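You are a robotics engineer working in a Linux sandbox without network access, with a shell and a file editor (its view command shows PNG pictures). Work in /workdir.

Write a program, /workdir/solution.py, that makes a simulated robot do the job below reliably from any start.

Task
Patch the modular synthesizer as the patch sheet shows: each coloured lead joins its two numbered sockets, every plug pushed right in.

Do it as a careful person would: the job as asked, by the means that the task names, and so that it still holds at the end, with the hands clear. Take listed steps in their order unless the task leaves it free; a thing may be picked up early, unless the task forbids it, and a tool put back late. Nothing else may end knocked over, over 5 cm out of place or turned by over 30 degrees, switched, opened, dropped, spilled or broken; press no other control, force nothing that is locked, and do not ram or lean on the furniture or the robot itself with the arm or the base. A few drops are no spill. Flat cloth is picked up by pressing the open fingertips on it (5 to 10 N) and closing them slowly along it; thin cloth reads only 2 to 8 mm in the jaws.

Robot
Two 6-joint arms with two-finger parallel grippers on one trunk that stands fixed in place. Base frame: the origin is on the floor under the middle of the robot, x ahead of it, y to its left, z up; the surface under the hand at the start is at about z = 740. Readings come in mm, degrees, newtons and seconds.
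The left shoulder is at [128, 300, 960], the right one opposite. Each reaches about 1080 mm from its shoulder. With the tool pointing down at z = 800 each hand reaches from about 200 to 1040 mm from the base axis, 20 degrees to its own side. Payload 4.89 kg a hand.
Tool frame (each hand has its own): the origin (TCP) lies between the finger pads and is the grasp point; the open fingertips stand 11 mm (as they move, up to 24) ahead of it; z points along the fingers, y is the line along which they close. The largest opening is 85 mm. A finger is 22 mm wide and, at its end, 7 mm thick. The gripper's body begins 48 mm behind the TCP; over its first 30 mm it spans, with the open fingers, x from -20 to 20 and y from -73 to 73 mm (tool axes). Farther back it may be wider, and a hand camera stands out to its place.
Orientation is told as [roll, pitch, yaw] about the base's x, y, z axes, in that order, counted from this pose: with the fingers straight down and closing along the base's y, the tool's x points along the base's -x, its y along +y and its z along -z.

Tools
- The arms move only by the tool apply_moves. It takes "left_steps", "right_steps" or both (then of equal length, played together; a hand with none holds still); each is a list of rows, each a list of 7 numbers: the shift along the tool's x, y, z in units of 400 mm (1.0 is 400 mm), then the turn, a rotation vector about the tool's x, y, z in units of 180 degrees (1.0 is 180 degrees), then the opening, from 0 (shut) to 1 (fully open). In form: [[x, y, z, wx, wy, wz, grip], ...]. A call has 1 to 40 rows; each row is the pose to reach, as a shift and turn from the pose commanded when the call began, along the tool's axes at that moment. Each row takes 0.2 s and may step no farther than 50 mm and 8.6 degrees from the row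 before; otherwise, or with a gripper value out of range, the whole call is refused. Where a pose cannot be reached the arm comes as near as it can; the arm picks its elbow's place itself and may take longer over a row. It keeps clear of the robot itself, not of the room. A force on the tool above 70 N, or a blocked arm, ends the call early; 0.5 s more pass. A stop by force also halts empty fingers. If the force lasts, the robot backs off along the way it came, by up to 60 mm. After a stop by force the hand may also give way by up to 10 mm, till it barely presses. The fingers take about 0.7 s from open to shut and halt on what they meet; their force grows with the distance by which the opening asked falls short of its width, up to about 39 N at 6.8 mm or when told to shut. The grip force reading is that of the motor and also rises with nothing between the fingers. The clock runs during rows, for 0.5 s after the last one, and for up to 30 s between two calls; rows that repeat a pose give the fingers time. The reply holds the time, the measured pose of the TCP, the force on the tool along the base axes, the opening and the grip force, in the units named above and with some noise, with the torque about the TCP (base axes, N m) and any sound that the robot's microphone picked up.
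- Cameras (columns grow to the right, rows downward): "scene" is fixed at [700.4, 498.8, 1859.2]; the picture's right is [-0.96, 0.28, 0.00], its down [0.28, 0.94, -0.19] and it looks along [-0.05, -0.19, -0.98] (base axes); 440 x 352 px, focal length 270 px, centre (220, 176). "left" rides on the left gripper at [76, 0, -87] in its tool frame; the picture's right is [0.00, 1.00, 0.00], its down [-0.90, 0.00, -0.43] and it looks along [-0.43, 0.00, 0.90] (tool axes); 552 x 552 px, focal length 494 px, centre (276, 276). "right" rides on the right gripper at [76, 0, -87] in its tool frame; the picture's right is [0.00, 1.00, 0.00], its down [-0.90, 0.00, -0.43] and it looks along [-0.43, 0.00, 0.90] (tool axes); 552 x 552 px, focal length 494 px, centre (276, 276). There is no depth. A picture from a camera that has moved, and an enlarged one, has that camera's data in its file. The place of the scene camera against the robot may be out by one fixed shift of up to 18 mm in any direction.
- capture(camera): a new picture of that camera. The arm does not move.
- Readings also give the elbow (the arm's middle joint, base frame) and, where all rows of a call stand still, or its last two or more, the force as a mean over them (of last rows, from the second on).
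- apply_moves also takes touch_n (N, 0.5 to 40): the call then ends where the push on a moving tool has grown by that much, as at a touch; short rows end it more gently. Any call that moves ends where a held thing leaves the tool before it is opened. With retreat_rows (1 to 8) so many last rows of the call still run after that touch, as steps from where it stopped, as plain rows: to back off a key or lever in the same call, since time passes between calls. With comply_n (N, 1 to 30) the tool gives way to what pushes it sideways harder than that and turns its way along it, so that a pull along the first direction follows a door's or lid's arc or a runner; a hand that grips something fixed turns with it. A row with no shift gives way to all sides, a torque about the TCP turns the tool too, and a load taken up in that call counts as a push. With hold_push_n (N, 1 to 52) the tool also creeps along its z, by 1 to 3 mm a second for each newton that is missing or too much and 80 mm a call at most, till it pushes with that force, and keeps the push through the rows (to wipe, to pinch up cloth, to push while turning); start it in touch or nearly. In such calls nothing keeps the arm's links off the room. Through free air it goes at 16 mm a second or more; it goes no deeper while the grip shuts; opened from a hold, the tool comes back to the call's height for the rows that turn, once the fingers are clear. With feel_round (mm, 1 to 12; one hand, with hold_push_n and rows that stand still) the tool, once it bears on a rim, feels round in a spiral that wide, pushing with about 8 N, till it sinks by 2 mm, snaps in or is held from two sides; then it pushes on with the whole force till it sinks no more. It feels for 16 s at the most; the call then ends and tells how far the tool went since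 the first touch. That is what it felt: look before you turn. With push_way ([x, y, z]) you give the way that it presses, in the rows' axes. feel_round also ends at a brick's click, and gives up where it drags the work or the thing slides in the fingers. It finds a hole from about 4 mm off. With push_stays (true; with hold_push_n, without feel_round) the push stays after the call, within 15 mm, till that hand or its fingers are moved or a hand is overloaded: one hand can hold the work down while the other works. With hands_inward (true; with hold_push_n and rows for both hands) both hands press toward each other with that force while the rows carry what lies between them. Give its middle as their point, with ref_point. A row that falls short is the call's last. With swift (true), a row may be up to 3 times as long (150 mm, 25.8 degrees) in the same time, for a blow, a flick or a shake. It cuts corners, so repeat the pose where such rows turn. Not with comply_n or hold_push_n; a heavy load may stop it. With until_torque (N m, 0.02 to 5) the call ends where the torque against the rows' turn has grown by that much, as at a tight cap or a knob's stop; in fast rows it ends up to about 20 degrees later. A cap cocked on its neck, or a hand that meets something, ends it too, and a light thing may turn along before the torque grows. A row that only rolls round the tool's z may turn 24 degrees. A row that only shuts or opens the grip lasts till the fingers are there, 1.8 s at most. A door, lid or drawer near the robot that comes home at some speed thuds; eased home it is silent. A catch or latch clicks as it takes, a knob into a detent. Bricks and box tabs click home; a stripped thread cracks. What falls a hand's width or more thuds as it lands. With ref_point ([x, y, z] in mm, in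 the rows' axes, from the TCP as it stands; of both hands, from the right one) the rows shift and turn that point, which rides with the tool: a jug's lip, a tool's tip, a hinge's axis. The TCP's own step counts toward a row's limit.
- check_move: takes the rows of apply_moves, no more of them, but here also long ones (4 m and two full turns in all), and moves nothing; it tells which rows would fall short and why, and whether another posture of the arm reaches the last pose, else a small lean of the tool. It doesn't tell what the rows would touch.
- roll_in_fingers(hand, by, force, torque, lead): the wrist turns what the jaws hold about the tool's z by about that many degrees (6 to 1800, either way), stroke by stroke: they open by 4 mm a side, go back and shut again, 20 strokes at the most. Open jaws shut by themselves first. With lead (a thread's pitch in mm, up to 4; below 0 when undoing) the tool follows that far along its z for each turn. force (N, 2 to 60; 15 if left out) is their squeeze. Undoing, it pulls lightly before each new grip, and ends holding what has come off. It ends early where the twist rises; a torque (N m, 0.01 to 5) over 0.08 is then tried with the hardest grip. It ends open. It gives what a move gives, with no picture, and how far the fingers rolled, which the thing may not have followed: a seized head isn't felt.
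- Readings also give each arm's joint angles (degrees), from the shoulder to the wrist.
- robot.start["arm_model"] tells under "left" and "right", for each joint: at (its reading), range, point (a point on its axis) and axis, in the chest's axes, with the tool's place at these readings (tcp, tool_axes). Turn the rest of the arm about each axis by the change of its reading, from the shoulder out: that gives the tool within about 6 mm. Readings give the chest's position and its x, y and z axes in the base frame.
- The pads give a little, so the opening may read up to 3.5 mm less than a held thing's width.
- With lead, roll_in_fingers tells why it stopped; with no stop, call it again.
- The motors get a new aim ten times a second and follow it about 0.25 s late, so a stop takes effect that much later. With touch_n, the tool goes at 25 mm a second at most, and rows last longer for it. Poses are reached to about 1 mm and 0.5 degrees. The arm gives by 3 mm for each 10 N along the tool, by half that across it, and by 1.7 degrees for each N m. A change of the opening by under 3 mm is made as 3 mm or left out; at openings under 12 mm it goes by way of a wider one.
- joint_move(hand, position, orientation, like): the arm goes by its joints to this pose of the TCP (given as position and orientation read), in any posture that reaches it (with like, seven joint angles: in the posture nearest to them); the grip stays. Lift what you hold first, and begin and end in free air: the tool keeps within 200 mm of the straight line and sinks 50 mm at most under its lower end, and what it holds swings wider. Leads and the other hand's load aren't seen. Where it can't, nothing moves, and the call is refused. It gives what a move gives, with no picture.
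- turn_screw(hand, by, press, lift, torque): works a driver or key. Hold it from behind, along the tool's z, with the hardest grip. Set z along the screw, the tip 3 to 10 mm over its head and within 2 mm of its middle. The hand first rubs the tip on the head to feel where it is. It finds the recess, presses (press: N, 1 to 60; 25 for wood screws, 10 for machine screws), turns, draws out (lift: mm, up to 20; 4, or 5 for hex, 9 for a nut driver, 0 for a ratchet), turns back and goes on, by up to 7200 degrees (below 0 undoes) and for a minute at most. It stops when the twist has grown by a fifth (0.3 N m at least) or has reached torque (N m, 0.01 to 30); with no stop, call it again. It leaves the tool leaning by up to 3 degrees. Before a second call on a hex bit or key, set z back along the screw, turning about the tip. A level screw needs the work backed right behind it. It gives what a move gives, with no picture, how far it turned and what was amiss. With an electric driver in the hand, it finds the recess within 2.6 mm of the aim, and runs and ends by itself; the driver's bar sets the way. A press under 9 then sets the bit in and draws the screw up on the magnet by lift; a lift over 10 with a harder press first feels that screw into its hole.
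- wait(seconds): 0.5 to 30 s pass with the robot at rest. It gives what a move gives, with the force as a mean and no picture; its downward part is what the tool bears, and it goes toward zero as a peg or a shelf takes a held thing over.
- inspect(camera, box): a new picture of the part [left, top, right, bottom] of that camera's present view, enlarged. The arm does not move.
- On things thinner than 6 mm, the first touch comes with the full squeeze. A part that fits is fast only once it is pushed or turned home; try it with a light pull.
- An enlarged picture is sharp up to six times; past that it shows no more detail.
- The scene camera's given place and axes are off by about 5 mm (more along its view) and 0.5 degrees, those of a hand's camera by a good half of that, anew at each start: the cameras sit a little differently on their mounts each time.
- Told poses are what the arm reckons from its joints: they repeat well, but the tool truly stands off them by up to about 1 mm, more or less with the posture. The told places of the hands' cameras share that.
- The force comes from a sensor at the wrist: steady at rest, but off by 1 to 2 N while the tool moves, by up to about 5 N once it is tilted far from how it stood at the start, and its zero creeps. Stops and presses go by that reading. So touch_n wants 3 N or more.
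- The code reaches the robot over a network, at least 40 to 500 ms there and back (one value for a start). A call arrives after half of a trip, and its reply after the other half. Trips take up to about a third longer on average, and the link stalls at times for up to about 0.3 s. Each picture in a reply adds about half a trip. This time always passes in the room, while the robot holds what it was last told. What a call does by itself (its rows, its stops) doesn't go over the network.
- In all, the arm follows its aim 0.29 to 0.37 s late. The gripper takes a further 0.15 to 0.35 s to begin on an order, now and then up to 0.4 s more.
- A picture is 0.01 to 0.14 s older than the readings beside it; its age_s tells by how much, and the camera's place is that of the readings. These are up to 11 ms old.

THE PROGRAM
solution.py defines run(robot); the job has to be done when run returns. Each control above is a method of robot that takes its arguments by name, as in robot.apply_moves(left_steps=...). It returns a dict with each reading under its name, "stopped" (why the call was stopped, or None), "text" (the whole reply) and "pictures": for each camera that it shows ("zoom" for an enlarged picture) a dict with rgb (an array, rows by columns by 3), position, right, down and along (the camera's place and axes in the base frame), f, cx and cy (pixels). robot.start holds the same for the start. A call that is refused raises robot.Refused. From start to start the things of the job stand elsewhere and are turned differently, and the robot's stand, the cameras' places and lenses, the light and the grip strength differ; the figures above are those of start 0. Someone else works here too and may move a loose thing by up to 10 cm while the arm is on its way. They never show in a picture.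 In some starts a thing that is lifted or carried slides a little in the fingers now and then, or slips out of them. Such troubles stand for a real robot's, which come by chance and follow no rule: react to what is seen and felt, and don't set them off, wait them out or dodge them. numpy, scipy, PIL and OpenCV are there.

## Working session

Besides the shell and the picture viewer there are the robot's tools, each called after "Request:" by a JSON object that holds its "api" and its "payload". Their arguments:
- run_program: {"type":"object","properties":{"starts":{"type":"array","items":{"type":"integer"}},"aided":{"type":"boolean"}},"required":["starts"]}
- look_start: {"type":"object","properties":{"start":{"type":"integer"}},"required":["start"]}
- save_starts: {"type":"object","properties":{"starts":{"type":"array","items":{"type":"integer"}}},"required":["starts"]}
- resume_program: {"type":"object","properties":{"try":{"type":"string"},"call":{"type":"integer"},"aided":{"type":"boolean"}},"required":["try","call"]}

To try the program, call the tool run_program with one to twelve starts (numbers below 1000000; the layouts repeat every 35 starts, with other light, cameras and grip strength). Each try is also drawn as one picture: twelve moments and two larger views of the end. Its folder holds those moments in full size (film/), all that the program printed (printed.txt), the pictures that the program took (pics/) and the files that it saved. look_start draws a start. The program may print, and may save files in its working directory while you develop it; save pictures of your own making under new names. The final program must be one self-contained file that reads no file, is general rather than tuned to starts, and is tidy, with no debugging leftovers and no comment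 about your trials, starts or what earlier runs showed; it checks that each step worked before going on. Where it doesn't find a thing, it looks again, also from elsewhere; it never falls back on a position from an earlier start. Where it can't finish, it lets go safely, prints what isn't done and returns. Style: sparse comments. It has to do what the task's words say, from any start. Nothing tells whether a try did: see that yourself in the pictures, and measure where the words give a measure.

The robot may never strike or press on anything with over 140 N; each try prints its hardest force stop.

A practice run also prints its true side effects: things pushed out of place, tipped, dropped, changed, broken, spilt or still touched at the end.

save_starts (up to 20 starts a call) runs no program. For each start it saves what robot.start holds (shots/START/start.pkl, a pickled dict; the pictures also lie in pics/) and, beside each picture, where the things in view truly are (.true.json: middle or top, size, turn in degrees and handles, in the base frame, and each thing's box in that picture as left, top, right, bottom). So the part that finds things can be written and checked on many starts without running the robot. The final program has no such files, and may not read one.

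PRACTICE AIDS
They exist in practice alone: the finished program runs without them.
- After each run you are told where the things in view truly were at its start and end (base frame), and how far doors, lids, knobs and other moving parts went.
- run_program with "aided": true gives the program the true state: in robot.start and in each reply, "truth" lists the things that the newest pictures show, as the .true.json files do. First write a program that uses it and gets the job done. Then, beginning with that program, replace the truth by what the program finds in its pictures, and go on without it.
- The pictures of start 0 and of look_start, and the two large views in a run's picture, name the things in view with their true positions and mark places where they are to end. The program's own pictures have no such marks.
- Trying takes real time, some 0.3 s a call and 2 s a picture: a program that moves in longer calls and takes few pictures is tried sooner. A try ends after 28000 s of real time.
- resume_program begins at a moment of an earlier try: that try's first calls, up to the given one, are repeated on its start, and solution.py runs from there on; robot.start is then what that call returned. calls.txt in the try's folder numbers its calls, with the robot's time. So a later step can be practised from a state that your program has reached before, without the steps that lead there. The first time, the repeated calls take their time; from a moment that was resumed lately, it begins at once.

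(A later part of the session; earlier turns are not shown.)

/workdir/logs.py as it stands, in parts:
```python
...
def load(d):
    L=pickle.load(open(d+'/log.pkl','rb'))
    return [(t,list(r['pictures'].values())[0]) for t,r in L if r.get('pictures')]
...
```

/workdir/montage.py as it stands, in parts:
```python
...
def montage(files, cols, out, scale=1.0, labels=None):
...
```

```bash
cd /workdir && ls && cat build.sh && for f in src/*.py; do echo "=== $f"; cat $f; done
```

```text
build.sh
cal8.pkl
core.py
devlib.py
exp2.py
exp3.py
exp4.py
exp5.py
explore1.py
geo.py
kin.py
logs.py
montage.py
pics
runs
shots
solution.py
src
start0
t_cal.py
t_plug.py
t_row.py
view
#!/bin/bash
cd /workdir; cat src/[0-9]*.py > core.py
=== src/00_head.py
"""Patch a modular synthesizer as its patch sheet shows, with the left arm and its hand camera."""
import itertools

import cv2
import numpy as np
from scipy.optimize import least_squares
from scipy.spatial.transform import Rotation

UP = np.array([0.0, 0.0, 1.0])
TABLE_Z = 740.0

# The synthesizer (mm). Its frame has the origin on the panel, midway along the row of sockets.
SOCKETS = 14
PITCH = 38.0
SOCKET_HEIGHT = 47.0
CASE_HALF_WIDTH = 290.0
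CASE_DEPTH = 150.0

# A plug (mm), measured along its axis from the middle of the barrel.
RADIUS = 7.5
BARREL = 17.0
TIP = 47.0
TAIL = -29.0


def unit(v):
    return v / np.linalg.norm(v, axis=-1, keepdims=True)


def direction(heading, pitch=0.0):
    h, p = np.radians(heading), np.radians(pitch)
    return np.stack([np.cos(h) * np.cos(p), np.sin(h) * np.cos(p), np.sin(p) + 0 * h], -1)


def heading_of(v):
    return float(np.degrees(np.arctan2(v[1], v[0])))


def wrap(angle):
    return (angle + 180.0) % 360.0 - 180.0


def turn(rotvec):
    return Rotation.from_rotvec(rotvec).as_matrix()


def rotvec_of(matrix):
    return Rotation.from_matrix(matrix).as_rotvec()


=== src/10_view.py
class View:
    """A picture and its camera; mount is the camera's shift and turn from its told place."""

    def __init__(self, picture, mount=np.zeros(6)):
        self.picture = picture
        self.rgb = np.asarray(picture["rgb"])[..., :3]
        self.f = picture["f"]
        self.centre = np.array([picture["cx"], picture["cy"]], float)
        axes = np.array([picture["right"], picture["down"], picture["along"]], float).T
        self.position = np.asarray(picture["position"], float) + axes @ mount[:3]
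        self.axes = axes @ turn(np.radians(mount[3:]))

    def logs(self, blur=0.7):
        return np.log(cv2.GaussianBlur(self.rgb.astype(np.float32), (0, 0), blur) + 12)

    def project(self, points):
        local = (points - self.position) @ self.axes
        return self.centre + self.f * local[..., :2] / np.maximum(local[..., 2:], 1.0)

    def rays(self, pixels):
        flat = (np.asarray(pixels, float) - self.centre) / self.f
        return unit(np.concatenate([flat, np.ones_like(flat[..., :1])], -1) @ self.axes.T)

    def hit(self, pixels, point, normal=UP):
        rays = self.rays(pixels)
        return self.position + rays * ((point - self.position) @ normal / (rays @ normal))[..., None]

    def sees(self, points, margin=0):
        pixels = self.project(points)
        return ((pixels > margin) & (pixels < np.array(self.rgb.shape[1::-1]) - margin)).all(-1)


def sample(image, pixels):
    """The image's values at these pixels, NaN outside of it."""
    grid = (pixels - 0.5).astype(np.float32)
    grid = grid.reshape(-1, pixels.shape[-2], 2)
    values = cv2.remap(image, grid, None, cv2.INTER_LINEAR, borderMode=cv2.BORDER_CONSTANT,
                       borderValue=(np.nan,) * 4)
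    return values.reshape(pixels.shape[:-1] + image.shape[2:])


def circle(radius, count=12):
    angles = np.arange(count) * 2 * np.pi / count
    return radius * np.stack([np.cos(angles), np.sin(angles)], -1)


def peaks(score, size, least):
    """Rows and columns of the local maxima, the highest first."""
    rows, columns = np.nonzero((score >= cv2.dilate(score, np.ones((size, size)))) & (score > least))
    order = np.argsort(-score[rows, columns])
    return rows[order], columns[order]


=== src/20_panel.py
class Panel:
    """The front of the synthesizer; inward is the way that a plug goes in."""

    def __init__(self, origin, heading):
        self.origin = np.array(origin, float)
        self.heading = float(heading)
        self.inward = direction(heading)
        self.right = np.cross(self.inward, UP)

    def at(self, right=0.0, inward=0.0, up=0.0):
        right, inward, up = (np.asarray(v, float)[..., None] for v in (right, inward, up))
        return self.origin + right * self.right + inward * self.inward + up * UP

    def local(self, points):
        return (points - self.origin) @ np.array([self.right, self.inward, UP]).T

    @staticmethod
    def offset(number):
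        return (np.asarray(number) - (SOCKETS + 1) / 2) * PITCH

    def socket(self, number):
        return self.at(self.offset(number))


def hole_contrast(view, grey, centres, right):
    """How much darker a socket-sized disc is than all of the ring round it."""
    def values(offsets):
        points = centres[..., None, :] + offsets[:, :1] * right[..., None, :] + offsets[:, 1:] * UP
        return sample(grey, view.project(points))
    ring = values(circle(8.6, 16))
    return np.nan_to_num(np.sort(ring, -1)[..., 1] - values(circle(1.7, 6)).max(-1) + 0 * ring.sum(-1))


def find_row(view, height):
    """The longest row of sockets in view: its first socket, its way and the steps of those seen."""
    grey = view.logs().mean(2)
    dark = np.max([cv2.GaussianBlur(grey, (0, 0), 2.5 * s) - cv2.GaussianBlur(grey, (0, 0), s)
                   for s in (1.2, 2.2, 4.0)], 0)
    rows, columns = peaks(dark, 5, 0.05)
    pixels = np.stack([columns, rows], -1)[:3000] + 0.5
    pixels = pixels[view.rays(pixels)[:, 2] < -0.25]
    if len(pixels) < 4:
        return None
    points = view.hit(pixels, height * UP)
    points = points[hole_contrast(view, grey, points, unit(np.cross(points - view.position, UP))) > 0.25]
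    best = None
    for a, b in itertools.combinations(points[:150], 2):
        span = np.linalg.norm(b - a)
        count = round(span / PITCH)
        if not 2 <= count < SOCKETS or abs(span / count - PITCH) > 0.04 * PITCH:
            continue
        step = (b - a) / count
        steps = np.round((points - a) @ step / (step @ step))
        near = np.linalg.norm(a + steps[:, None] * step - points, axis=1) < 4.0
        near &= (steps >= 0) & (steps <= count)
        seen = np.unique(steps[near])
        if len(seen) > 0.6 * count and (best is None or len(seen) > len(best[2])):
            best = a, b, seen
    if best is None or len(best[2]) < 5:
        return None
    a, b, seen = best
    if np.cross(UP, b - a) @ (a - view.position) < 0:
        a, b, seen = b, a, seen[-1] - seen[::-1]
    return Panel((a + b) / 2, heading_of(np.cross(UP, b - a))), int(seen[-1]) + 1


def find_holes(view, panel, numbers, reach=5.0):
    """Pixels of the free sockets that show within reach of where they should."""
    grey = view.logs().mean(2)
    found = {}
    for number in numbers:
        steps = np.arange(-reach, reach + 0.1, 0.5)
        places = panel.at(panel.offset(number) + steps[None, :], 0, steps[:, None]).reshape(-1, 3)
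        contrast = hole_contrast(view, grey, places, panel.right)
        if contrast.max() < 0.3:
            continue
        centre = places[contrast > 0.8 * contrast.max()].mean(0)
        ring = circle(1.0, 24) @ np.array([panel.right, UP])
        radii = np.arange(1.0, 6.0, 0.1)
        for _ in range(3):
            profile = np.exp(sample(grey, view.project(centre + ring[:, None] * radii[:, None])))
            inside, outside = np.median(profile[:, :8]), profile[:, 36:42].mean(1)
            lit = profile > (inside + outside[:, None]) / 2
            edge = radii[lit.argmax(1)]
            good = lit.any(1) & (outside > 1.15 * inside) & (np.abs(edge - np.median(edge)) < 1.5)
            if good.sum() < 16:
                break
            rim = np.c_[ring @ panel.right, ring[:, 2], np.ones(len(ring))][good]
            fit = np.linalg.lstsq(rim, edge[good], rcond=None)[0]
            centre = centre + fit[0] * panel.right + fit[1] * UP
        else:
            if 2.3 < fit[2] < 4.8 and np.std(rim @ fit - edge[good]) < 0.45:
                found[number] = view.project(centre)
    return found


def calibrate(pictures, panel):
    """The camera's mount and the panel's place that agree best with the sockets in all pictures."""
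    def unpack(x):
        return x[:6], Panel(x[6:9], x[9])

    def residuals(x):
        mount, placed = unpack(x)
        errors = [mount / [3, 3, 6, 0.4, 0.4, 0.4]]
        for picture, holes, sway in zip(pictures, sightings, x[10:].reshape(-1, 3)):
            errors.append(sway / 0.4)
            if holes:
                view = View(picture, mount)
                seen = np.array(list(holes.values()))
                errors.append((view.project(placed.socket(list(holes)) + sway) - seen).ravel() / 0.4)
        return np.concatenate(errors)

    x = np.r_[np.zeros(6), panel.origin, panel.heading, np.zeros(3 * len(pictures))]
    for reach in (9.0, 6.0, 4.0):
        mount, panel = unpack(x)
        sightings = [find_holes(View(p, mount), panel, range(1, SOCKETS + 1), reach) for p in pictures]
        x = least_squares(residuals, x, loss="soft_l1", x_scale="jac").x
    return *unpack(x), sightings, residuals(x), x


=== src/25_sheet.py
def read_sheet(view):
    """The two socket numbers of each colour, from the sheet's row of dots; None if it is not plain."""
    logs = view.logs()
    grey = logs.mean(2)
    grid = np.stack(np.meshgrid(*(np.arange(n) + 0.5 for n in grey.shape[::-1])), -1)
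    rings = []
    for radius in view.f * np.array([0.006, 0.0072, 0.0085, 0.0095, 0.0105, 0.0118, 0.0133, 0.015]):
        edges = [sample(grey, grid + (radius + 0.0045 * view.f) * way) - sample(grey, grid + radius * way)
                 for way in circle(1.0, 16)]
        rings.append(np.sort(np.nan_to_num(edges), 0)[3])
    rows, columns = peaks(np.max(rings, 0), int(0.025 * view.f) | 1, 0.04)
    dots = grid[rows, columns][:120]
    for a, b in itertools.combinations(dots, 2):
        step = np.linalg.norm(b - a) / (SOCKETS - 1)
        if not 0.028 * view.f < step < 0.08 * view.f:
            continue
        if (view.rays(b) - view.rays(a)) @ np.cross(view.axes[:, 2], UP) < 0:
            a, b = b, a
        way = unit(b - a)
        along, across = (dots - a) @ way / step, (dots - a) @ [-way[1], way[0]] / step
        on_row = (np.abs(across) < 0.15) & (along > -1.4) & (along < SOCKETS + 0.4)
        if on_row.sum() != SOCKETS or np.abs(np.diff(np.sort(along[on_row])) - 1).max() > 0.25:
            continue
        row = dots[on_row][np.argsort(along[on_row])]
        inks = np.median(sample(logs, row[:, None] + circle(0.07 * step, 8)), 1)
        paper = np.percentile(sample(logs, row[:, None] + circle(0.4 * step, 16)), 70, axis=1)
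        patches = {}
        for number, ink in enumerate(inks - paper, 1):
            colour = name_colour(ink)
            if colour != "white" or ink.mean() > -0.4:
                patches.setdefault(colour, []).append(number)
        if len(patches) > 1 and all(len(numbers) == 2 for numbers in patches.values()):
            return patches
    return None


=== src/30_plug.py
COLOURS = {"red": 0.8, "yellow": 0.85, "green": 0.15, "blue": 0.1, "purple": 0.25, "white": None}


def likeness(logs, colour):
    """A value that is higher on this colour than on wood, felt, steel and the fingers."""
    r, g, b = logs[..., 0], logs[..., 1], logs[..., 2]
    if colour == "red":
        return r - np.maximum(g, b) - np.maximum(np.abs(g - b) - 0.3, 0)
    if colour == "yellow":
        return g - b - 2 * np.maximum(np.abs(r - g - 0.13) - 0.15, 0)
    if colour == "green":
        return g - np.maximum(r, b)
    if colour == "blue":
        return b - np.maximum(r, g)
    if colour == "purple":
        return np.minimum(r, b) - g
    return np.minimum(g, b)


def name_colour(logs):
    excess = {c: likeness(logs, c) - least for c, least in COLOURS.items() if least is not None}
    best = max(excess, key=excess.get)
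    return best if excess[best] > 0 else "white"


class Plug:
    """The middle of a plug's barrel and the way to its tip."""

    def __init__(self, centre, axis, score=0.0):
        self.centre, self.axis, self.score = np.array(centre, float), unit(np.array(axis, float)), score
        self.heading = heading_of(self.axis)
        self.pitch = float(np.degrees(np.arcsin(self.axis[2])))
        self.tip = self.centre + TIP * self.axis


def outline(view, centres, axes):
    """Pixels on the outline of each barrel, and their outward normals for a step of 1 mm."""
    eye = unit(view.position - centres)
    lean = (eye * axes).sum(-1, keepdims=True)
    side = unit(np.cross(axes, eye))
    ahead = unit(axes - lean * eye)
    bulge = -np.sign(lean) * unit(eye - lean * axes)
    points, normals = [], []
    for sign, along in itertools.product((-1, 1), np.linspace(-14, 14, 8)):
        points.append(along * axes + sign * (RADIUS - 0.1) * side)
        normals.append(sign * side)
    for end, angles in ((1, np.linspace(25, 155, 12)), (-1, np.r_[20:56:7, 125:161:7])):
        for angle in np.radians(angles):
            rim = np.cos(angle) * side + end * np.sin(angle) * bulge
            points.append(end * BARREL * axes + (RADIUS - 0.3) * rim)
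            normals.append(unit(np.cos(angle) * np.abs(lean) * side + end * np.sin(angle) * ahead))
    points = centres[:, None] + np.stack(points, 1)
    pixels = view.project(points)
    return pixels, view.project(points + np.stack(normals, 1)) - pixels


def outline_score(view, image, centres, axes, width):
    pixels, normals = outline(view, centres, axes)
    step = sample(image, pixels - width * normals) - sample(image, pixels + width * normals)
    return np.nan_to_num(np.tanh(step / 0.35)).mean(1)


def fit_plug(views, colour, place, spread, penalty=None):
    """The plug whose outline fits all views best; place turns rows of parameters into poses."""
    images = [likeness(view.logs(), colour) for view in views]
    random = np.random.default_rng(0)
    mean, cover = np.zeros(len(spread)), np.diag(np.square(spread))
    for width in (2.0, 2.0, 1.6, 1.3, 1.0, 0.8, 0.6, 0.5, 0.4, 0.4, 0.4, 0.4):
        tries = random.multivariate_normal(mean, cover, 700)
        centres, axes = place(tries)
        scores = np.mean([outline_score(v, i, centres, axes, max(width, 0.9 * distance / v.f))
                          for v, i in zip(views, images)
                          for distance in [np.linalg.norm(centres[0] - v.position)]], 0)
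        scores -= 0.004 * np.square(tries / spread).sum(1) if penalty is None else penalty(tries)
        best = tries[np.argsort(-scores)[:35]]
        mean, cover = best.mean(0), 1.5 * np.cov(best.T) + np.diag(np.square(spread)) * 1e-4
    centres, axes = place(mean[None])
    score = min(outline_score(v, i, centres, axes, 1.2)[0] for v, i in zip(views, images))
    return Plug(centres[0], axes[0], float(score))


def fit_lying(views, colour, guess, spread=(3.0, 3.0, 5.0, 0.01, 0.01)):
    """Refits a plug's x, y, heading, height and pitch."""
    def place(x):
        return guess.centre + x[:, [0, 1, 3]], direction(guess.heading + x[:, 2], guess.pitch + x[:, 4])
    return fit_plug(views, colour, place, np.array(spread))


def along_plug(view, image, plug, start, stop, offsets=(-1.5, 0.0, 1.5)):
    side = unit(np.cross(plug.axis, view.position - plug.centre))
    points = plug.centre + np.linspace(start, stop, 9)[:, None, None] * plug.axis
    return sample(image, view.project(points + np.array(offsets)[:, None] * side))


def find_plugs(view, colour, middle, half, hidden=()):
    """The plugs of a colour that lie within half of middle; hidden lists bodies to leave out."""
    logs = view.logs()
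    image = likeness(logs, colour)
    masked = image.copy()
    for corners in hidden:
        cv2.fillConvexPoly(masked, cv2.convexHull(view.project(corners).clip(-9e3, 9e3).astype(np.int32)), np.nan)
    steps = np.arange(-half, half + 1.0)
    ground = middle + np.stack(np.broadcast_arrays(steps[None, :], steps[:, None], 0.0), -1)
    plan = sample(masked, view.project(ground))
    unseen = np.isnan(plan)
    if unseen.all():
        return []
    plan[unseen] = 9.0
    plan -= cv2.morphologyEx(plan, cv2.MORPH_OPEN, cv2.getStructuringElement(cv2.MORPH_ELLIPSE, (31, 31)))
    plan[unseen] = 0.0
    plan = cv2.erode(cv2.medianBlur(plan, 5), cv2.getStructuringElement(cv2.MORPH_ELLIPSE, (9, 9)))
    headings = np.arange(0, 180, 7.5)
    bars = []
    for heading in headings:
        bar = np.zeros((31, 31), np.float32)
        reach = 13 * direction(heading)[:2]
        cv2.line(bar, *(tuple(np.round(15 + s * reach).astype(int)) for s in (-1, 1)), 1.0, 3)
        bars.append(cv2.filter2D(plan, -1, bar / bar.sum()))
    found = []
    for row, column in list(zip(*peaks(np.max(bars, 0), 21, 0.15)))[:8]:
        heading = headings[np.argmax([bar[row, column] for bar in bars])]
        plug = fit_lying([view], colour, Plug(ground[row, column], direction(heading)), (3, 3, 8, 0.01, 0.01))
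        ends = [np.nanmedian(np.r_[along_plug(view, image, plug, 22 * s, 30 * s).ravel(), -9.0]) for s in (-1, 1)]
        if ends[1] > ends[0]:
            plug = fit_lying([view], colour, Plug(plug.centre, -plug.axis), (1.5, 1.5, 3, 0.01, 0.01))
        body = along_plug(view, logs, plug, -12, 12, (-4.0, -2.0, 0.0, 2.0, 4.0)).reshape(-1, 3)
        if (plug.score > 0.35 and not np.isnan(body).any() and name_colour(np.median(body, 0)) == colour
                and all(np.linalg.norm(plug.centre - other.centre) > 12 for other in found)):
            found.append(plug)
    return sorted(found, key=lambda plug: -plug.score)
```

```bash
cd /workdir && cat kin.py devlib.py logs.py montage.py t_plug.py t_cal.py; nproc; free -g
```

```text
import numpy as np, pickle
from scipy.spatial.transform import Rotation as Rot
R0=np.diag([-1.,1,-1])
def rpy2R(o): return Rot.from_euler('xyz',o,degrees=True).as_matrix()@R0
def R2rpy(R): return Rot.from_matrix(R@R0).as_euler('xyz',degrees=True)
class Model:
    def __init__(s,start,hand):
        m=start['arm_model'][hand]
        A=np.array(start['chest axes']).T; c=np.array(start['chest position'])
        s.idx=[0,1,3,4,5,6]
        s.at=np.array(m['at'])[s.idx]; s.rng=np.array(m['range'])[s.idx]
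        s.pt=(np.array(m['point'])@A.T+c)[s.idx]; s.ax=(np.array(m['axis'])@A.T)[s.idx]
        s.ax/=np.linalg.norm(s.ax,axis=1)[:,None]
        s.tcp=A@np.array(m['tcp'])+c; s.R=A@np.array(m['tool_axes']).T
    def fk(s,q,full=False):
        R=np.eye(3); t=np.zeros(3); P=[];W=[]
        for i in range(6):
            P.append(R@s.pt[i]+t); W.append(R@s.ax[i])
            Ri=Rot.from_rotvec(s.ax[i]*np.radians(q[i]-s.at[i])).as_matrix()
            t=t+R@(s.pt[i]-Ri@s.pt[i]); R=R@Ri
        if full: return R@s.tcp+t,R@s.R,np.array(P),np.array(W)
        return R@s.tcp+t,R@s.R
    def ik(s,p,R,q0,it=100):
        q=np.array(q0,float)
        for k in range(it):
            pp,RR,P,W=s.fk(q,True)
            e=np.r_[p-pp,200*Rot.from_matrix(R@RR.T).as_rotvec()]
            if np.linalg.norm(e)<0.05: break
            J=np.vstack([np.cross(W,pp-P).T,200*W.T])
            d=np.linalg.solve(J.T@J+25*np.eye(6),J.T@e)
            d*=min(1,0.3/np.abs(d).max())
            q=np.clip(q+np.degrees(d),s.rng[:,0],s.rng[:,1])
        return q,np.linalg.norm(e)
def toolR(heading,tilt,flip,roll=0):
    h=np.radians(heading); n=np.array([np.cos(h),np.sin(h),0]); up=np.array([0,0,1.])
    t=np.radians(tilt); z=n*np.sin(t)-up*np.cos(t); x=n*np.cos(t)+up*np.sin(t)
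    if not flip: x=-x
    R=np.c_[x,np.cross(z,x),z]
    return Rot.from_rotvec(n*np.radians(roll)).as_matrix()@R
import numpy as np, pickle, time
from scipy.spatial.transform import Rotation as Rot
np.set_printoptions(precision=2,suppress=True,linewidth=200)
R0=np.diag([-1.,1,-1]); UP=np.array([0,0,1.])
def rpy2R(o): return Rot.from_euler('xyz',o,degrees=True).as_matrix()@R0
def hv(h): return np.array([np.cos(np.radians(h)),np.sin(np.radians(h)),0])
def toolR(heading,tilt,roll=0):
    n=hv(heading); t=np.radians(tilt); z=n*np.sin(t)-UP*np.cos(t); x=-(n*np.cos(t)+UP*np.sin(t))
    return Rot.from_rotvec(n*np.radians(roll)).as_matrix()@np.c_[x,np.cross(z,x),z]
class Arm:
    def __init__(s,robot,hand):
        s.robot=robot; s.h=hand; s.r=robot.start; s.g=min(1,s.r[hand+'_finger_gap']/85); s.log=[]
        if 'left_position' not in s.r: s.r=robot.wait(seconds=0.5)
    p=property(lambda s:np.array(s.r[s.h+'_position']))
    R=property(lambda s:rpy2R(s.r[s.h+'_orientation']))
    F=property(lambda s:np.array(s.r[s.h+'_wrist_force']))
    def show(s,tag=''):
        r=s.r;h=s.h
        print(tag,r['time_s'],r[h+'_position'],r[h+'_orientation'],'F',r[h+'_wrist_force'],'T',r[h+'_ft_torque'],'gap',r[h+'_finger_gap'],r[h+'_grasp_force'],(r['stopped'] or '')[:70],r.get('heard',''))
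        s.log.append((tag,r))
    def rows(s,rows,tag='',**kw):
        s.r=s.robot.apply_moves(**{s.h+'_steps':[[float(v) for v in x] for x in rows]},**kw); s.show(tag)
    def go(s,p,R=None,g=None,step=40,hold=1,tag='',**kw):
        if g is not None: s.g=g
        while True:
            Rc=s.R; d=Rc.T@(np.array(p)-s.p); w=Rot.from_matrix(Rc.T@R).as_rotvec() if R is not None else np.zeros(3)
            n=max(1,int(np.ceil(max(np.linalg.norm(d)/step,np.degrees(np.linalg.norm(w))/8))))
            rows=[[*(d*k/n/400),*(w*k/n/np.pi),s.g] for k in range(1,n+1)]
            rows=(rows+[rows[-1]]*hold)[:40]
            s.rows(rows,tag,**kw)
            if n<=40 or s.r['stopped']: break
    def by(s,d,**kw): s.go(s.p+d,**kw)
    def grip(s,g,n=3): s.g=g; s.rows([[0,0,0,0,0,0,g]]*n,'grip')
    def wait(s,t=0.5): s.r=s.robot.wait(seconds=t); s.show('wait')
    def cap(s,tag='',cam=None):
        r=s.robot.capture(camera=cam or s.h); s.log.append((tag,r)); return r['pictures'][cam or s.h]
    def zoom(s,box,tag='',cam=None):
        r=s.robot.inspect(camera=cam or s.h,box=box); s.log.append((tag,r)); return r['pictures']['zoom']
import pickle,glob,re
def load(d):
    L=pickle.load(open(d+'/log.pkl','rb'))
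    return [(t,list(r['pictures'].values())[0]) for t,r in L if r.get('pictures')]
def runs(a,b): return [d for d in sorted(glob.glob('/workdir/runs/*')) if a<=int(d.split('/')[-1].split('_')[0])<=b]
import sys, numpy as np
from PIL import Image, ImageDraw
def montage(files, cols, out, scale=1.0, labels=None):
    ims=[Image.open(f).convert('RGB') if isinstance(f,str) else Image.fromarray(f) for f in files]
    w=int(max(i.width for i in ims)*scale); h=int(max(i.height for i in ims)*scale)
    rows=(len(ims)+cols-1)//cols
    M=Image.new('RGB',(w*cols,h*rows))
    for k,i in enumerate(ims):
        i=i.resize((int(i.width*scale),int(i.height*scale)),Image.LANCZOS)
        if labels: ImageDraw.Draw(i).text((3,3),str(labels[k]),fill=(0,255,255))
        M.paste(i,((k%cols)*w,(k//cols)*h))
    M.save(out)
if __name__=='__main__':
    import os
    montage(sys.argv[4:],int(sys.argv[2]),sys.argv[1],float(sys.argv[3]),[os.path.basename(f) for f in sys.argv[4:]])
from core import *; from logs import *; import time, json, sys
from montage import montage
np.set_printoptions(precision=2,suppress=True,linewidth=200)
cal=pickle.load(open('cal8.pkl','rb'))
def box(panel): return np.array([panel.at(a,b,c) for a in (-290,290) for b in (-3,150) for c in (-47,90)])
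for d in runs(8,8):
    P=load(d); m,o,h=cal[d]; panel=Panel(o,h); s=int(d.split('start')[1])
    T=[x for x in json.load(open(f'shots/{s}/pics/000_scene.true.json'))['things'] if 'plug' in x['name']]
    out=[]
    for i in (0,1,6,12):
        v=View(P[i][1],m); mid=v.hit(v.centre-[0,100],UP*753.5)
        for c in COLOURS:
            t=time.time()
            for p in find_plugs(v,c,mid,300,[box(panel)]):
                cen=p.centre+9*p.axis
                e=min([(np.linalg.norm(cen[:2]-x['centre'][:2]),wrap(p.heading-x['yaw']-90)) for x in T if c in x['name']] or [(-1,wrap(p.heading+45))])
                body=np.median(along_plug(v,v.logs(),p,-12,12).reshape(-1,3),0)
                out.append(f'{i}{c[0]}:{e[0]:.1f},{e[1]:.0f},s{p.score:.2f},l{likeness(body,c):.1f}')
    print(s,' '.join(out),round(time.time()-t,2))
from core import *; from logs import *; import time
from montage import montage
import devlib
np.set_printoptions(precision=2,suppress=True,linewidth=200)
out={}; ims=[]
for d in runs(8,8):
    P=load(d); L=pickle.load(open(d+'/log.pkl','rb'))
    best=None
    for o in [(777.5,240.5),(813,276),(812.7,205.5),(777.5,311),(742,276),(848,240)]:
        pn=Panel([*o,787],-45); n=sum(len(find_holes(View(p),pn,range(1,15),8)) for t,p in P[1:5])
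        if best is None or n>best[0]: best=(n,pn)
    m,panel,s,res,x=calibrate([p for t_,p in P[1:14]],best[1])
    m2,panel2,*_=calibrate([P[i][1] for i in (3,4,5,8,9,10,11)],best[1])
    print(d[-8:],m,panel.origin,round(panel.heading,2),m2-m,panel2.origin-panel.origin)
    out[d]=(m,panel.origin,panel.heading)
    r=L[-2][1]; p=np.array(r['left_position']); R=devlib.rpy2R(r['left_orientation'])
    v=View(P[-1][1],m); print('      cam in tool',R.T@(v.position-p))
    y,z=np.meshgrid(np.arange(-25,25,.125),np.arange(30,-20,-.125))
    im=sample(v.rgb.astype(np.float32),v.project(p+np.stack([11+0*y,y,z],-1)@R.T)); im=np.nan_to_num(im).astype(np.uint8).copy()
    for yy in (-11.2,11.2): cv2.line(im,(int((yy+25)*8),0),(int((yy+25)*8),400),(0,255,255))
    cv2.line(im,(0,int(6.5*8)),(400,int(6.5*8)),(0,255,255)); ims.append(im)
pickle.dump(out,open('cal8.pkl','wb')); montage(ims,4,'view/a.png',0.8)
2
               total        used        free      shared  buff/cache   available
Mem:               3           0           3           0           0           3
Swap:              0           0           0
```

View /workdir/start0/pics/000_scene.png

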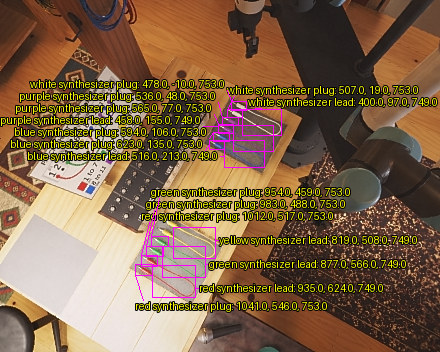

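```bash
cd /workdir && cat exp5.py exp4.py; ls runs; python3 -c "
from logs import *
from montage import montage
P=load('runs/008_start1')
montage([p['rgb'] for t,p in P],5,'view/a.png',0.6,[t for t,p in P])
"; python3 -c "
import pickle
s=pickle.load(open('shots/0/start.pkl','rb'))
print(s.keys()); print(s['arm_model']['left'])"
```

```text
def run(robot):
    L=Arm(robot,'left'); Rr=Arm(robot,'right')
    try:
        Rr.go([420,-280,1121],R0)
        n=hv(-45); u=np.cross(n,UP); c=np.array([810,205,0.])
        p0=L.p
        L.go(p0,toolR(0,25)); L.cap('s0')
        L.go(p0,toolR(-45,25)); L.cap('s45')
        L.go(c-n*260+UP*1050,toolR(-45,40)); L.cap('sheet')
        L.go(c-n*260+UP*930,toolR(-45,30)); L.cap('wide')
        L.go(c-n*150+u*170+UP*880,toolR(-45,30)); L.cap('cal')
        L.go(c-n*150+u*170+UP*900,toolR(-5,10)); L.cap('cal')
        L.go(c-n*120+u*330+UP*930,toolR(-45,0)); L.cap('trayR')
        L.go(c-n*120+u*330+UP*870,toolR(-45,30)); L.cap('trayR30')
        L.go(c-n*110+UP*900,toolR(-45,0)); L.cap('cal')
        L.go(c-n*110+UP*860,toolR(-45,45)); L.cap('cal')
        L.go(c-n*150-u*170+UP*880,toolR(-45,30)); L.cap('cal')
        L.go(c-n*150-u*170+UP*900,toolR(-85,10)); L.cap('cal')
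        L.go(c-n*140-u*270+UP*930,toolR(-45,15)); L.cap('trayL')
        L.go(c-n*120-u*270+UP*870,toolR(-45,30)); L.cap('trayL30')
        L.go(c-n*220+UP*850,toolR(-45,0),g=22/85); L.cap('fing')
    finally:
        pickle.dump(L.log,open('log.pkl','wb'))
def run(robot):
    L=Arm(robot,'left'); L.g=0
    try:
        L.wait()
        nn=hv(-44.8); u=np.cross(nn,UP)
        P=np.array([810.8,280.6,807.4])-u*4.2+UP*0.7
        R=toolR(-44.8,30)
        for du,dz in [(2.5,0),(1.5,0),(0,2),(0,-2),(0,0)]:
            print('try',du,dz)
            L.go(P-nn*5+u*du+UP*dz,R); L.go(P-nn*5+u*du+UP*dz,R); L.zoom([176,250,376,450])
            print('off',(L.p-P)@u,(L.p-P)[2])
            L.by(nn*14,step=1,touch_n=8,tag='touch'); print('   depth',(L.p-P)@nn,'side',(L.p-P)@u,(L.p-P)[2]); L.zoom([176,250,376,450])
        for k in range(14):
            L.by(nn*2.5,step=1); print('   depth',(L.p-P)@nn,'side',(L.p-P)@u,(L.p-P)[2],'Fn',L.F@nn)
            if -L.F@nn>40: break
        L.zoom([176,250,376,450])
        for k in range(6):
            L.by(nn*4,step=1); print('   depth',(L.p-P)@nn,'side',(L.p-P)@u,(L.p-P)[2],'Fn',L.F@nn)
            if -L.F@nn>50: break
        L.zoom([176,250,376,450])
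    finally:
        pickle.dump(L.log,open('log.pkl','wb'))
003_start0
004_start0
005_start0
006_start0
007_start0
008_start1
008_start13
008_start16
008_start18
008_start20
008_start22
008_start24
008_start3
008_start30
008_start5
008_start7
008_start9
dict_keys(['stopped', 'text', 'time_s', 'left_position', 'left_orientation', 'left_wrist_force', 'left_ft_torque', 'left_finger_gap', 'left_grasp_force', 'left_joint angles', 'left_elbow', 'right_position', 'right_orientation', 'right_wrist_force', 'right_ft_torque', 'right_finger_gap', 'right_grasp_force', 'right_joint angles', 'right_elbow', 'chest position', 'chest axes', 'pictures', 'arm_model'])
{'at': [-29.66, -15.55, 0.0, 109.1, 93.54, 90.0, -29.66], 'range': [[-170.0, 170.0], [-95.0, 112.0], [0.0, 0.0], [2.0, 164.0], [-66.0, 273.0], [-170.0, 170.0], [-175.0, 175.0]], 'point': [[60.0, 420.0, 0.0], [128.3, 300.1, 0.0], [128.3, 300.1, 0.0], [-35.5, 357.5, 409.4], [304.5, 551.1, 385.2], [367.3, 440.8, 385.2], [454.2, 490.3, 285.2]], 'axis': [[0.0, 0.0, -1.0], [-0.4948, 0.869, 0.0], [0.0, 0.0, 0.0], [-0.4948, 0.869, 0.0], [0.4948, -0.869, 0.0], [0.869, 0.4948, -0.0002], [0.0002, 0.0001, 1.0]], 'slides': [False, False, False, False, False, False, False], 'tcp': [454.2, 490.2, 143.1], 'tool_axes': [[-1.0, 0.0001, 0.0002], [0.0001, 1.0, -0.0001], [-0.0002, -0.0001, -1.0]]}
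```

View /workdir/view/a.png

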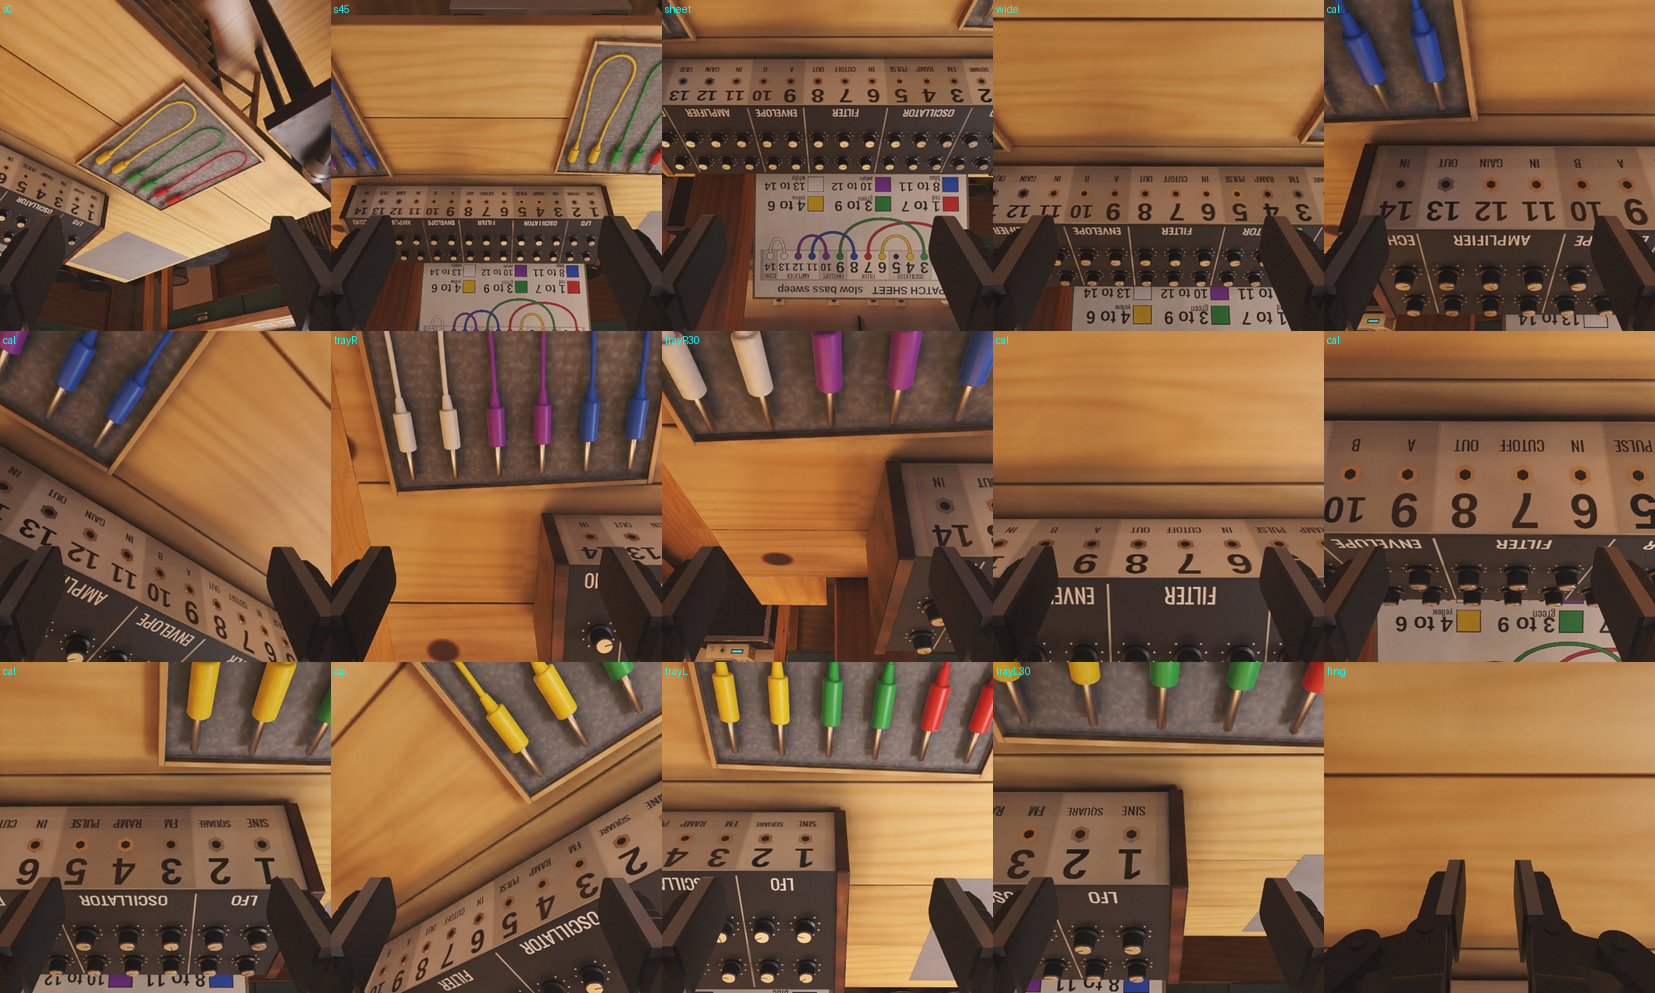

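```bash
cd /workdir && df -h . | tail -1; ls runs/008_start1 runs/008_start1/pics | head -20; cat runs/008_start1/pics/*003*.json | head -c 900; echo; head -c 700 runs/008_start1/calls.txt; du -sh runs/008_start1/*; grep -h "touch" runs/007_start0/printed.txt | head -3; python3 -c "
import json
T=json.load(open('shots/0/pics/000_scene.true.json'))
for t in T['things'][:16]: print(t)" | cut -c1-220
```

```text
/dev/vda        252G  1.9G   80G   3% /
runs/008_start1:
calls.txt
film
film.png
log.pkl
pics
printed.txt
solution.py

runs/008_start1/pics:
000_left.json
000_left.png
000_right.json
000_right.png
000_scene.json
000_scene.png
003_left.json
003_left.png
006_left.json
006_left.png
{"position": [392.6, 581.2, 1134.2], "right": [0.0011, 1.0, -0.0], "down": [0.6362, -0.0006, 0.7716], "along": [0.7716, -0.0009, -0.6362], "f": 493.7, "cx": 276.0, "cy": 276.0, "age_s": 0.045}
1 2.4 s apply_moves
2 4.4 s apply_moves
3 4.8 s capture
4 7.3 s apply_moves
5 7.6 s capture
6 10.1 s apply_moves
7 10.5 s capture
8 12.4 s apply_moves
9 12.7 s capture
10 15.2 s apply_moves
11 15.5 s capture
12 18.0 s apply_moves
13 18.3 s capture
14 20.8 s apply_moves
15 21.1 s capture
16 23.2 s apply_moves
17 23.5 s capture
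18 26.6 s apply_moves
19 27.0 s capture
20 29.4 s apply_moves
21 29.7 s capture
22 32.1 s apply_moves
23 32.4 s capture
24 34.9 s apply_moves
25 35.2 s capture
26 37.7 s apply_moves
27 38.0 s capture
28 39.8 s apply_moves
29 40.1 s capture
30 43.0 s apply_moves
31 43.4 s capture
4.0K	runs/008_start1/calls.txt
3.2M	runs/008_start1/film
1.3M	runs/008_start1/film.png
14M	runs/008_start1/log.pkl
6.7M	runs/008_start1/pics
0	runs/008_start1/printed.txt
4.0K	runs/008_start1/solution.py
touch 31.5 [813.3, 281.6, 808.3] [0.1, -29.8, -44.8] F [0.4, 2.2, -1.4] T [-0.06, -0.04, 0.04] gap 14.8 38.8 stopped in row 11 (left hand): the force on the tool changed by as muc 
touch 38.5 [819.8, 277.7, 807.4] [0.6, -30.1, -44.7] F [1.0, 3.1, -2.0] T [0.01, -0.08, 0.13] gap 14.8 39.0  
touch 45.5 [820.4, 277.4, 809.3] [-0.2, -29.8, -44.8] F [0.5, 2.0, -1.8] T [-0.02, -0.01, 0.03] gap 14.8 38.6  
{'name': 'blue synthesizer lead', 'centre': [516.0, 213.0, 749.0], 'corners': [[477.0, 278.0, 748.0], [448.0, 252.0, 748.0], [568.0, 131.0, 753.0], [597.0, 160.0, 753.0]], 'top_z': 753.0, 'box': [224, 140, 264, 167]}
{'name': 'blue synthesizer plug', 'centre': [623.0, 135.0, 753.0], 'size': [15.0, 15.0, 76.0], 'yaw': -135.0, 'tilt': 90, 'foot_top_z': [746.0, 761.0], 'box': [209, 140, 224, 149]}
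{'name': 'blue synthesizer plug', 'centre': [594.0, 106.0, 753.0], 'size': [15.0, 15.0, 76.0], 'yaw': -135.0, 'tilt': 90, 'foot_top_z': [746.0, 761.0], 'box': [213, 132, 229, 141]}
{'name': 'red synthesizer lead', 'centre': [935.0, 624.0, 749.0], 'corners': [[868.0, 663.0, 748.0], [987.0, 543.0, 753.0], [1016.0, 571.0, 753.0], [895.0, 691.0, 748.0]], 'top_z': 753.0, 'box': [152, 265, 195, 297]}
{'name': 'red synthesizer plug', 'centre': [1041.0, 546.0, 753.0], 'size': [15.0, 15.0, 76.0], 'yaw': -135.0, 'tilt': 90, 'foot_top_z': [746.0, 761.0], 'box': [135, 264, 152, 275]}
{'name': 'red synthesizer plug', 'centre': [1012.0, 517.0, 753.0], 'size': [15.0, 15.0, 76.0], 'yaw': -135.0, 'tilt': 90, 'foot_top_z': [746.0, 761.0], 'box': [141, 255, 157, 266]}
{'name': 'purple synthesizer lead', 'centre': [458.0, 155.0, 749.0], 'corners': [[419.0, 221.0, 748.0], [391.0, 194.0, 748.0], [510.0, 73.0, 753.0], [539.0, 102.0, 753.0]], 'top_z': 753.0, 'box': [233, 125, 273, 151]}
{'name': 'purple synthesizer plug', 'centre': [565.0, 77.0, 753.0], 'size': [15.0, 15.0, 76.0], 'yaw': -135.0, 'tilt': 90, 'foot_top_z': [746.0, 761.0], 'box': [218, 124, 233, 133]}
{'name': 'purple synthesizer plug', 'centre': [536.0, 48.0, 753.0], 'size': [15.0, 15.0, 76.0], 'yaw': -135.0, 'tilt': 90, 'foot_top_z': [746.0, 761.0], 'box': [222, 117, 238, 125]}
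{'name': 'green synthesizer lead', 'centre': [877.0, 566.0, 749.0], 'corners': [[837.0, 633.0, 748.0], [809.0, 605.0, 748.0], [929.0, 485.0, 753.0], [958.0, 513.0, 753.0]], 'top_z': 753.0, 'box': [162, 246, 205, 277]}
{'name': 'green synthesizer plug', 'centre': [983.0, 488.0, 753.0], 'size': [15.0, 15.0, 76.0], 'yaw': -135.0, 'tilt': 90, 'foot_top_z': [746.0, 761.0], 'box': [146, 246, 163, 256]}
{'name': 'green synthesizer plug', 'centre': [954.0, 459.0, 753.0], 'size': [15.0, 15.0, 76.0], 'yaw': -135.0, 'tilt': 90, 'foot_top_z': [746.0, 761.0], 'box': [151, 236, 168, 246]}
{'name': 'white synthesizer lead', 'centre': [400.0, 97.0, 749.0], 'corners': [[361.0, 164.0, 748.0], [332.0, 136.0, 748.0], [452.0, 15.0, 753.0], [481.0, 44.0, 753.0]], 'top_z': 753.0, 'box': [242, 109, 281, 135]}
{'name': 'white synthesizer plug', 'centre': [507.0, 19.0, 753.0], 'size': [15.0, 15.0, 76.0], 'yaw': -135.0, 'tilt': 90, 'foot_top_z': [746.0, 761.0], 'box': [227, 109, 242, 117]}
{'name': 'white synthesizer plug', 'centre': [478.0, -10.0, 753.0], 'size': [15.0, 15.0, 76.0], 'yaw': -135.0, 'tilt': 90, 'foot_top_z': [746.0, 761.0], 'box': [231, 101, 246, 110]}
{'name': 'yellow synthesizer lead', 'centre': [819.0, 508.0, 749.0], 'corners': [[779.0, 575.0, 748.0], [752.0, 547.0, 748.0], [871.0, 427.0, 753.0], [900.0, 455.0, 753.0]], 'top_z': 753.0, 'box': [173, 227, 215, 258]}
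```

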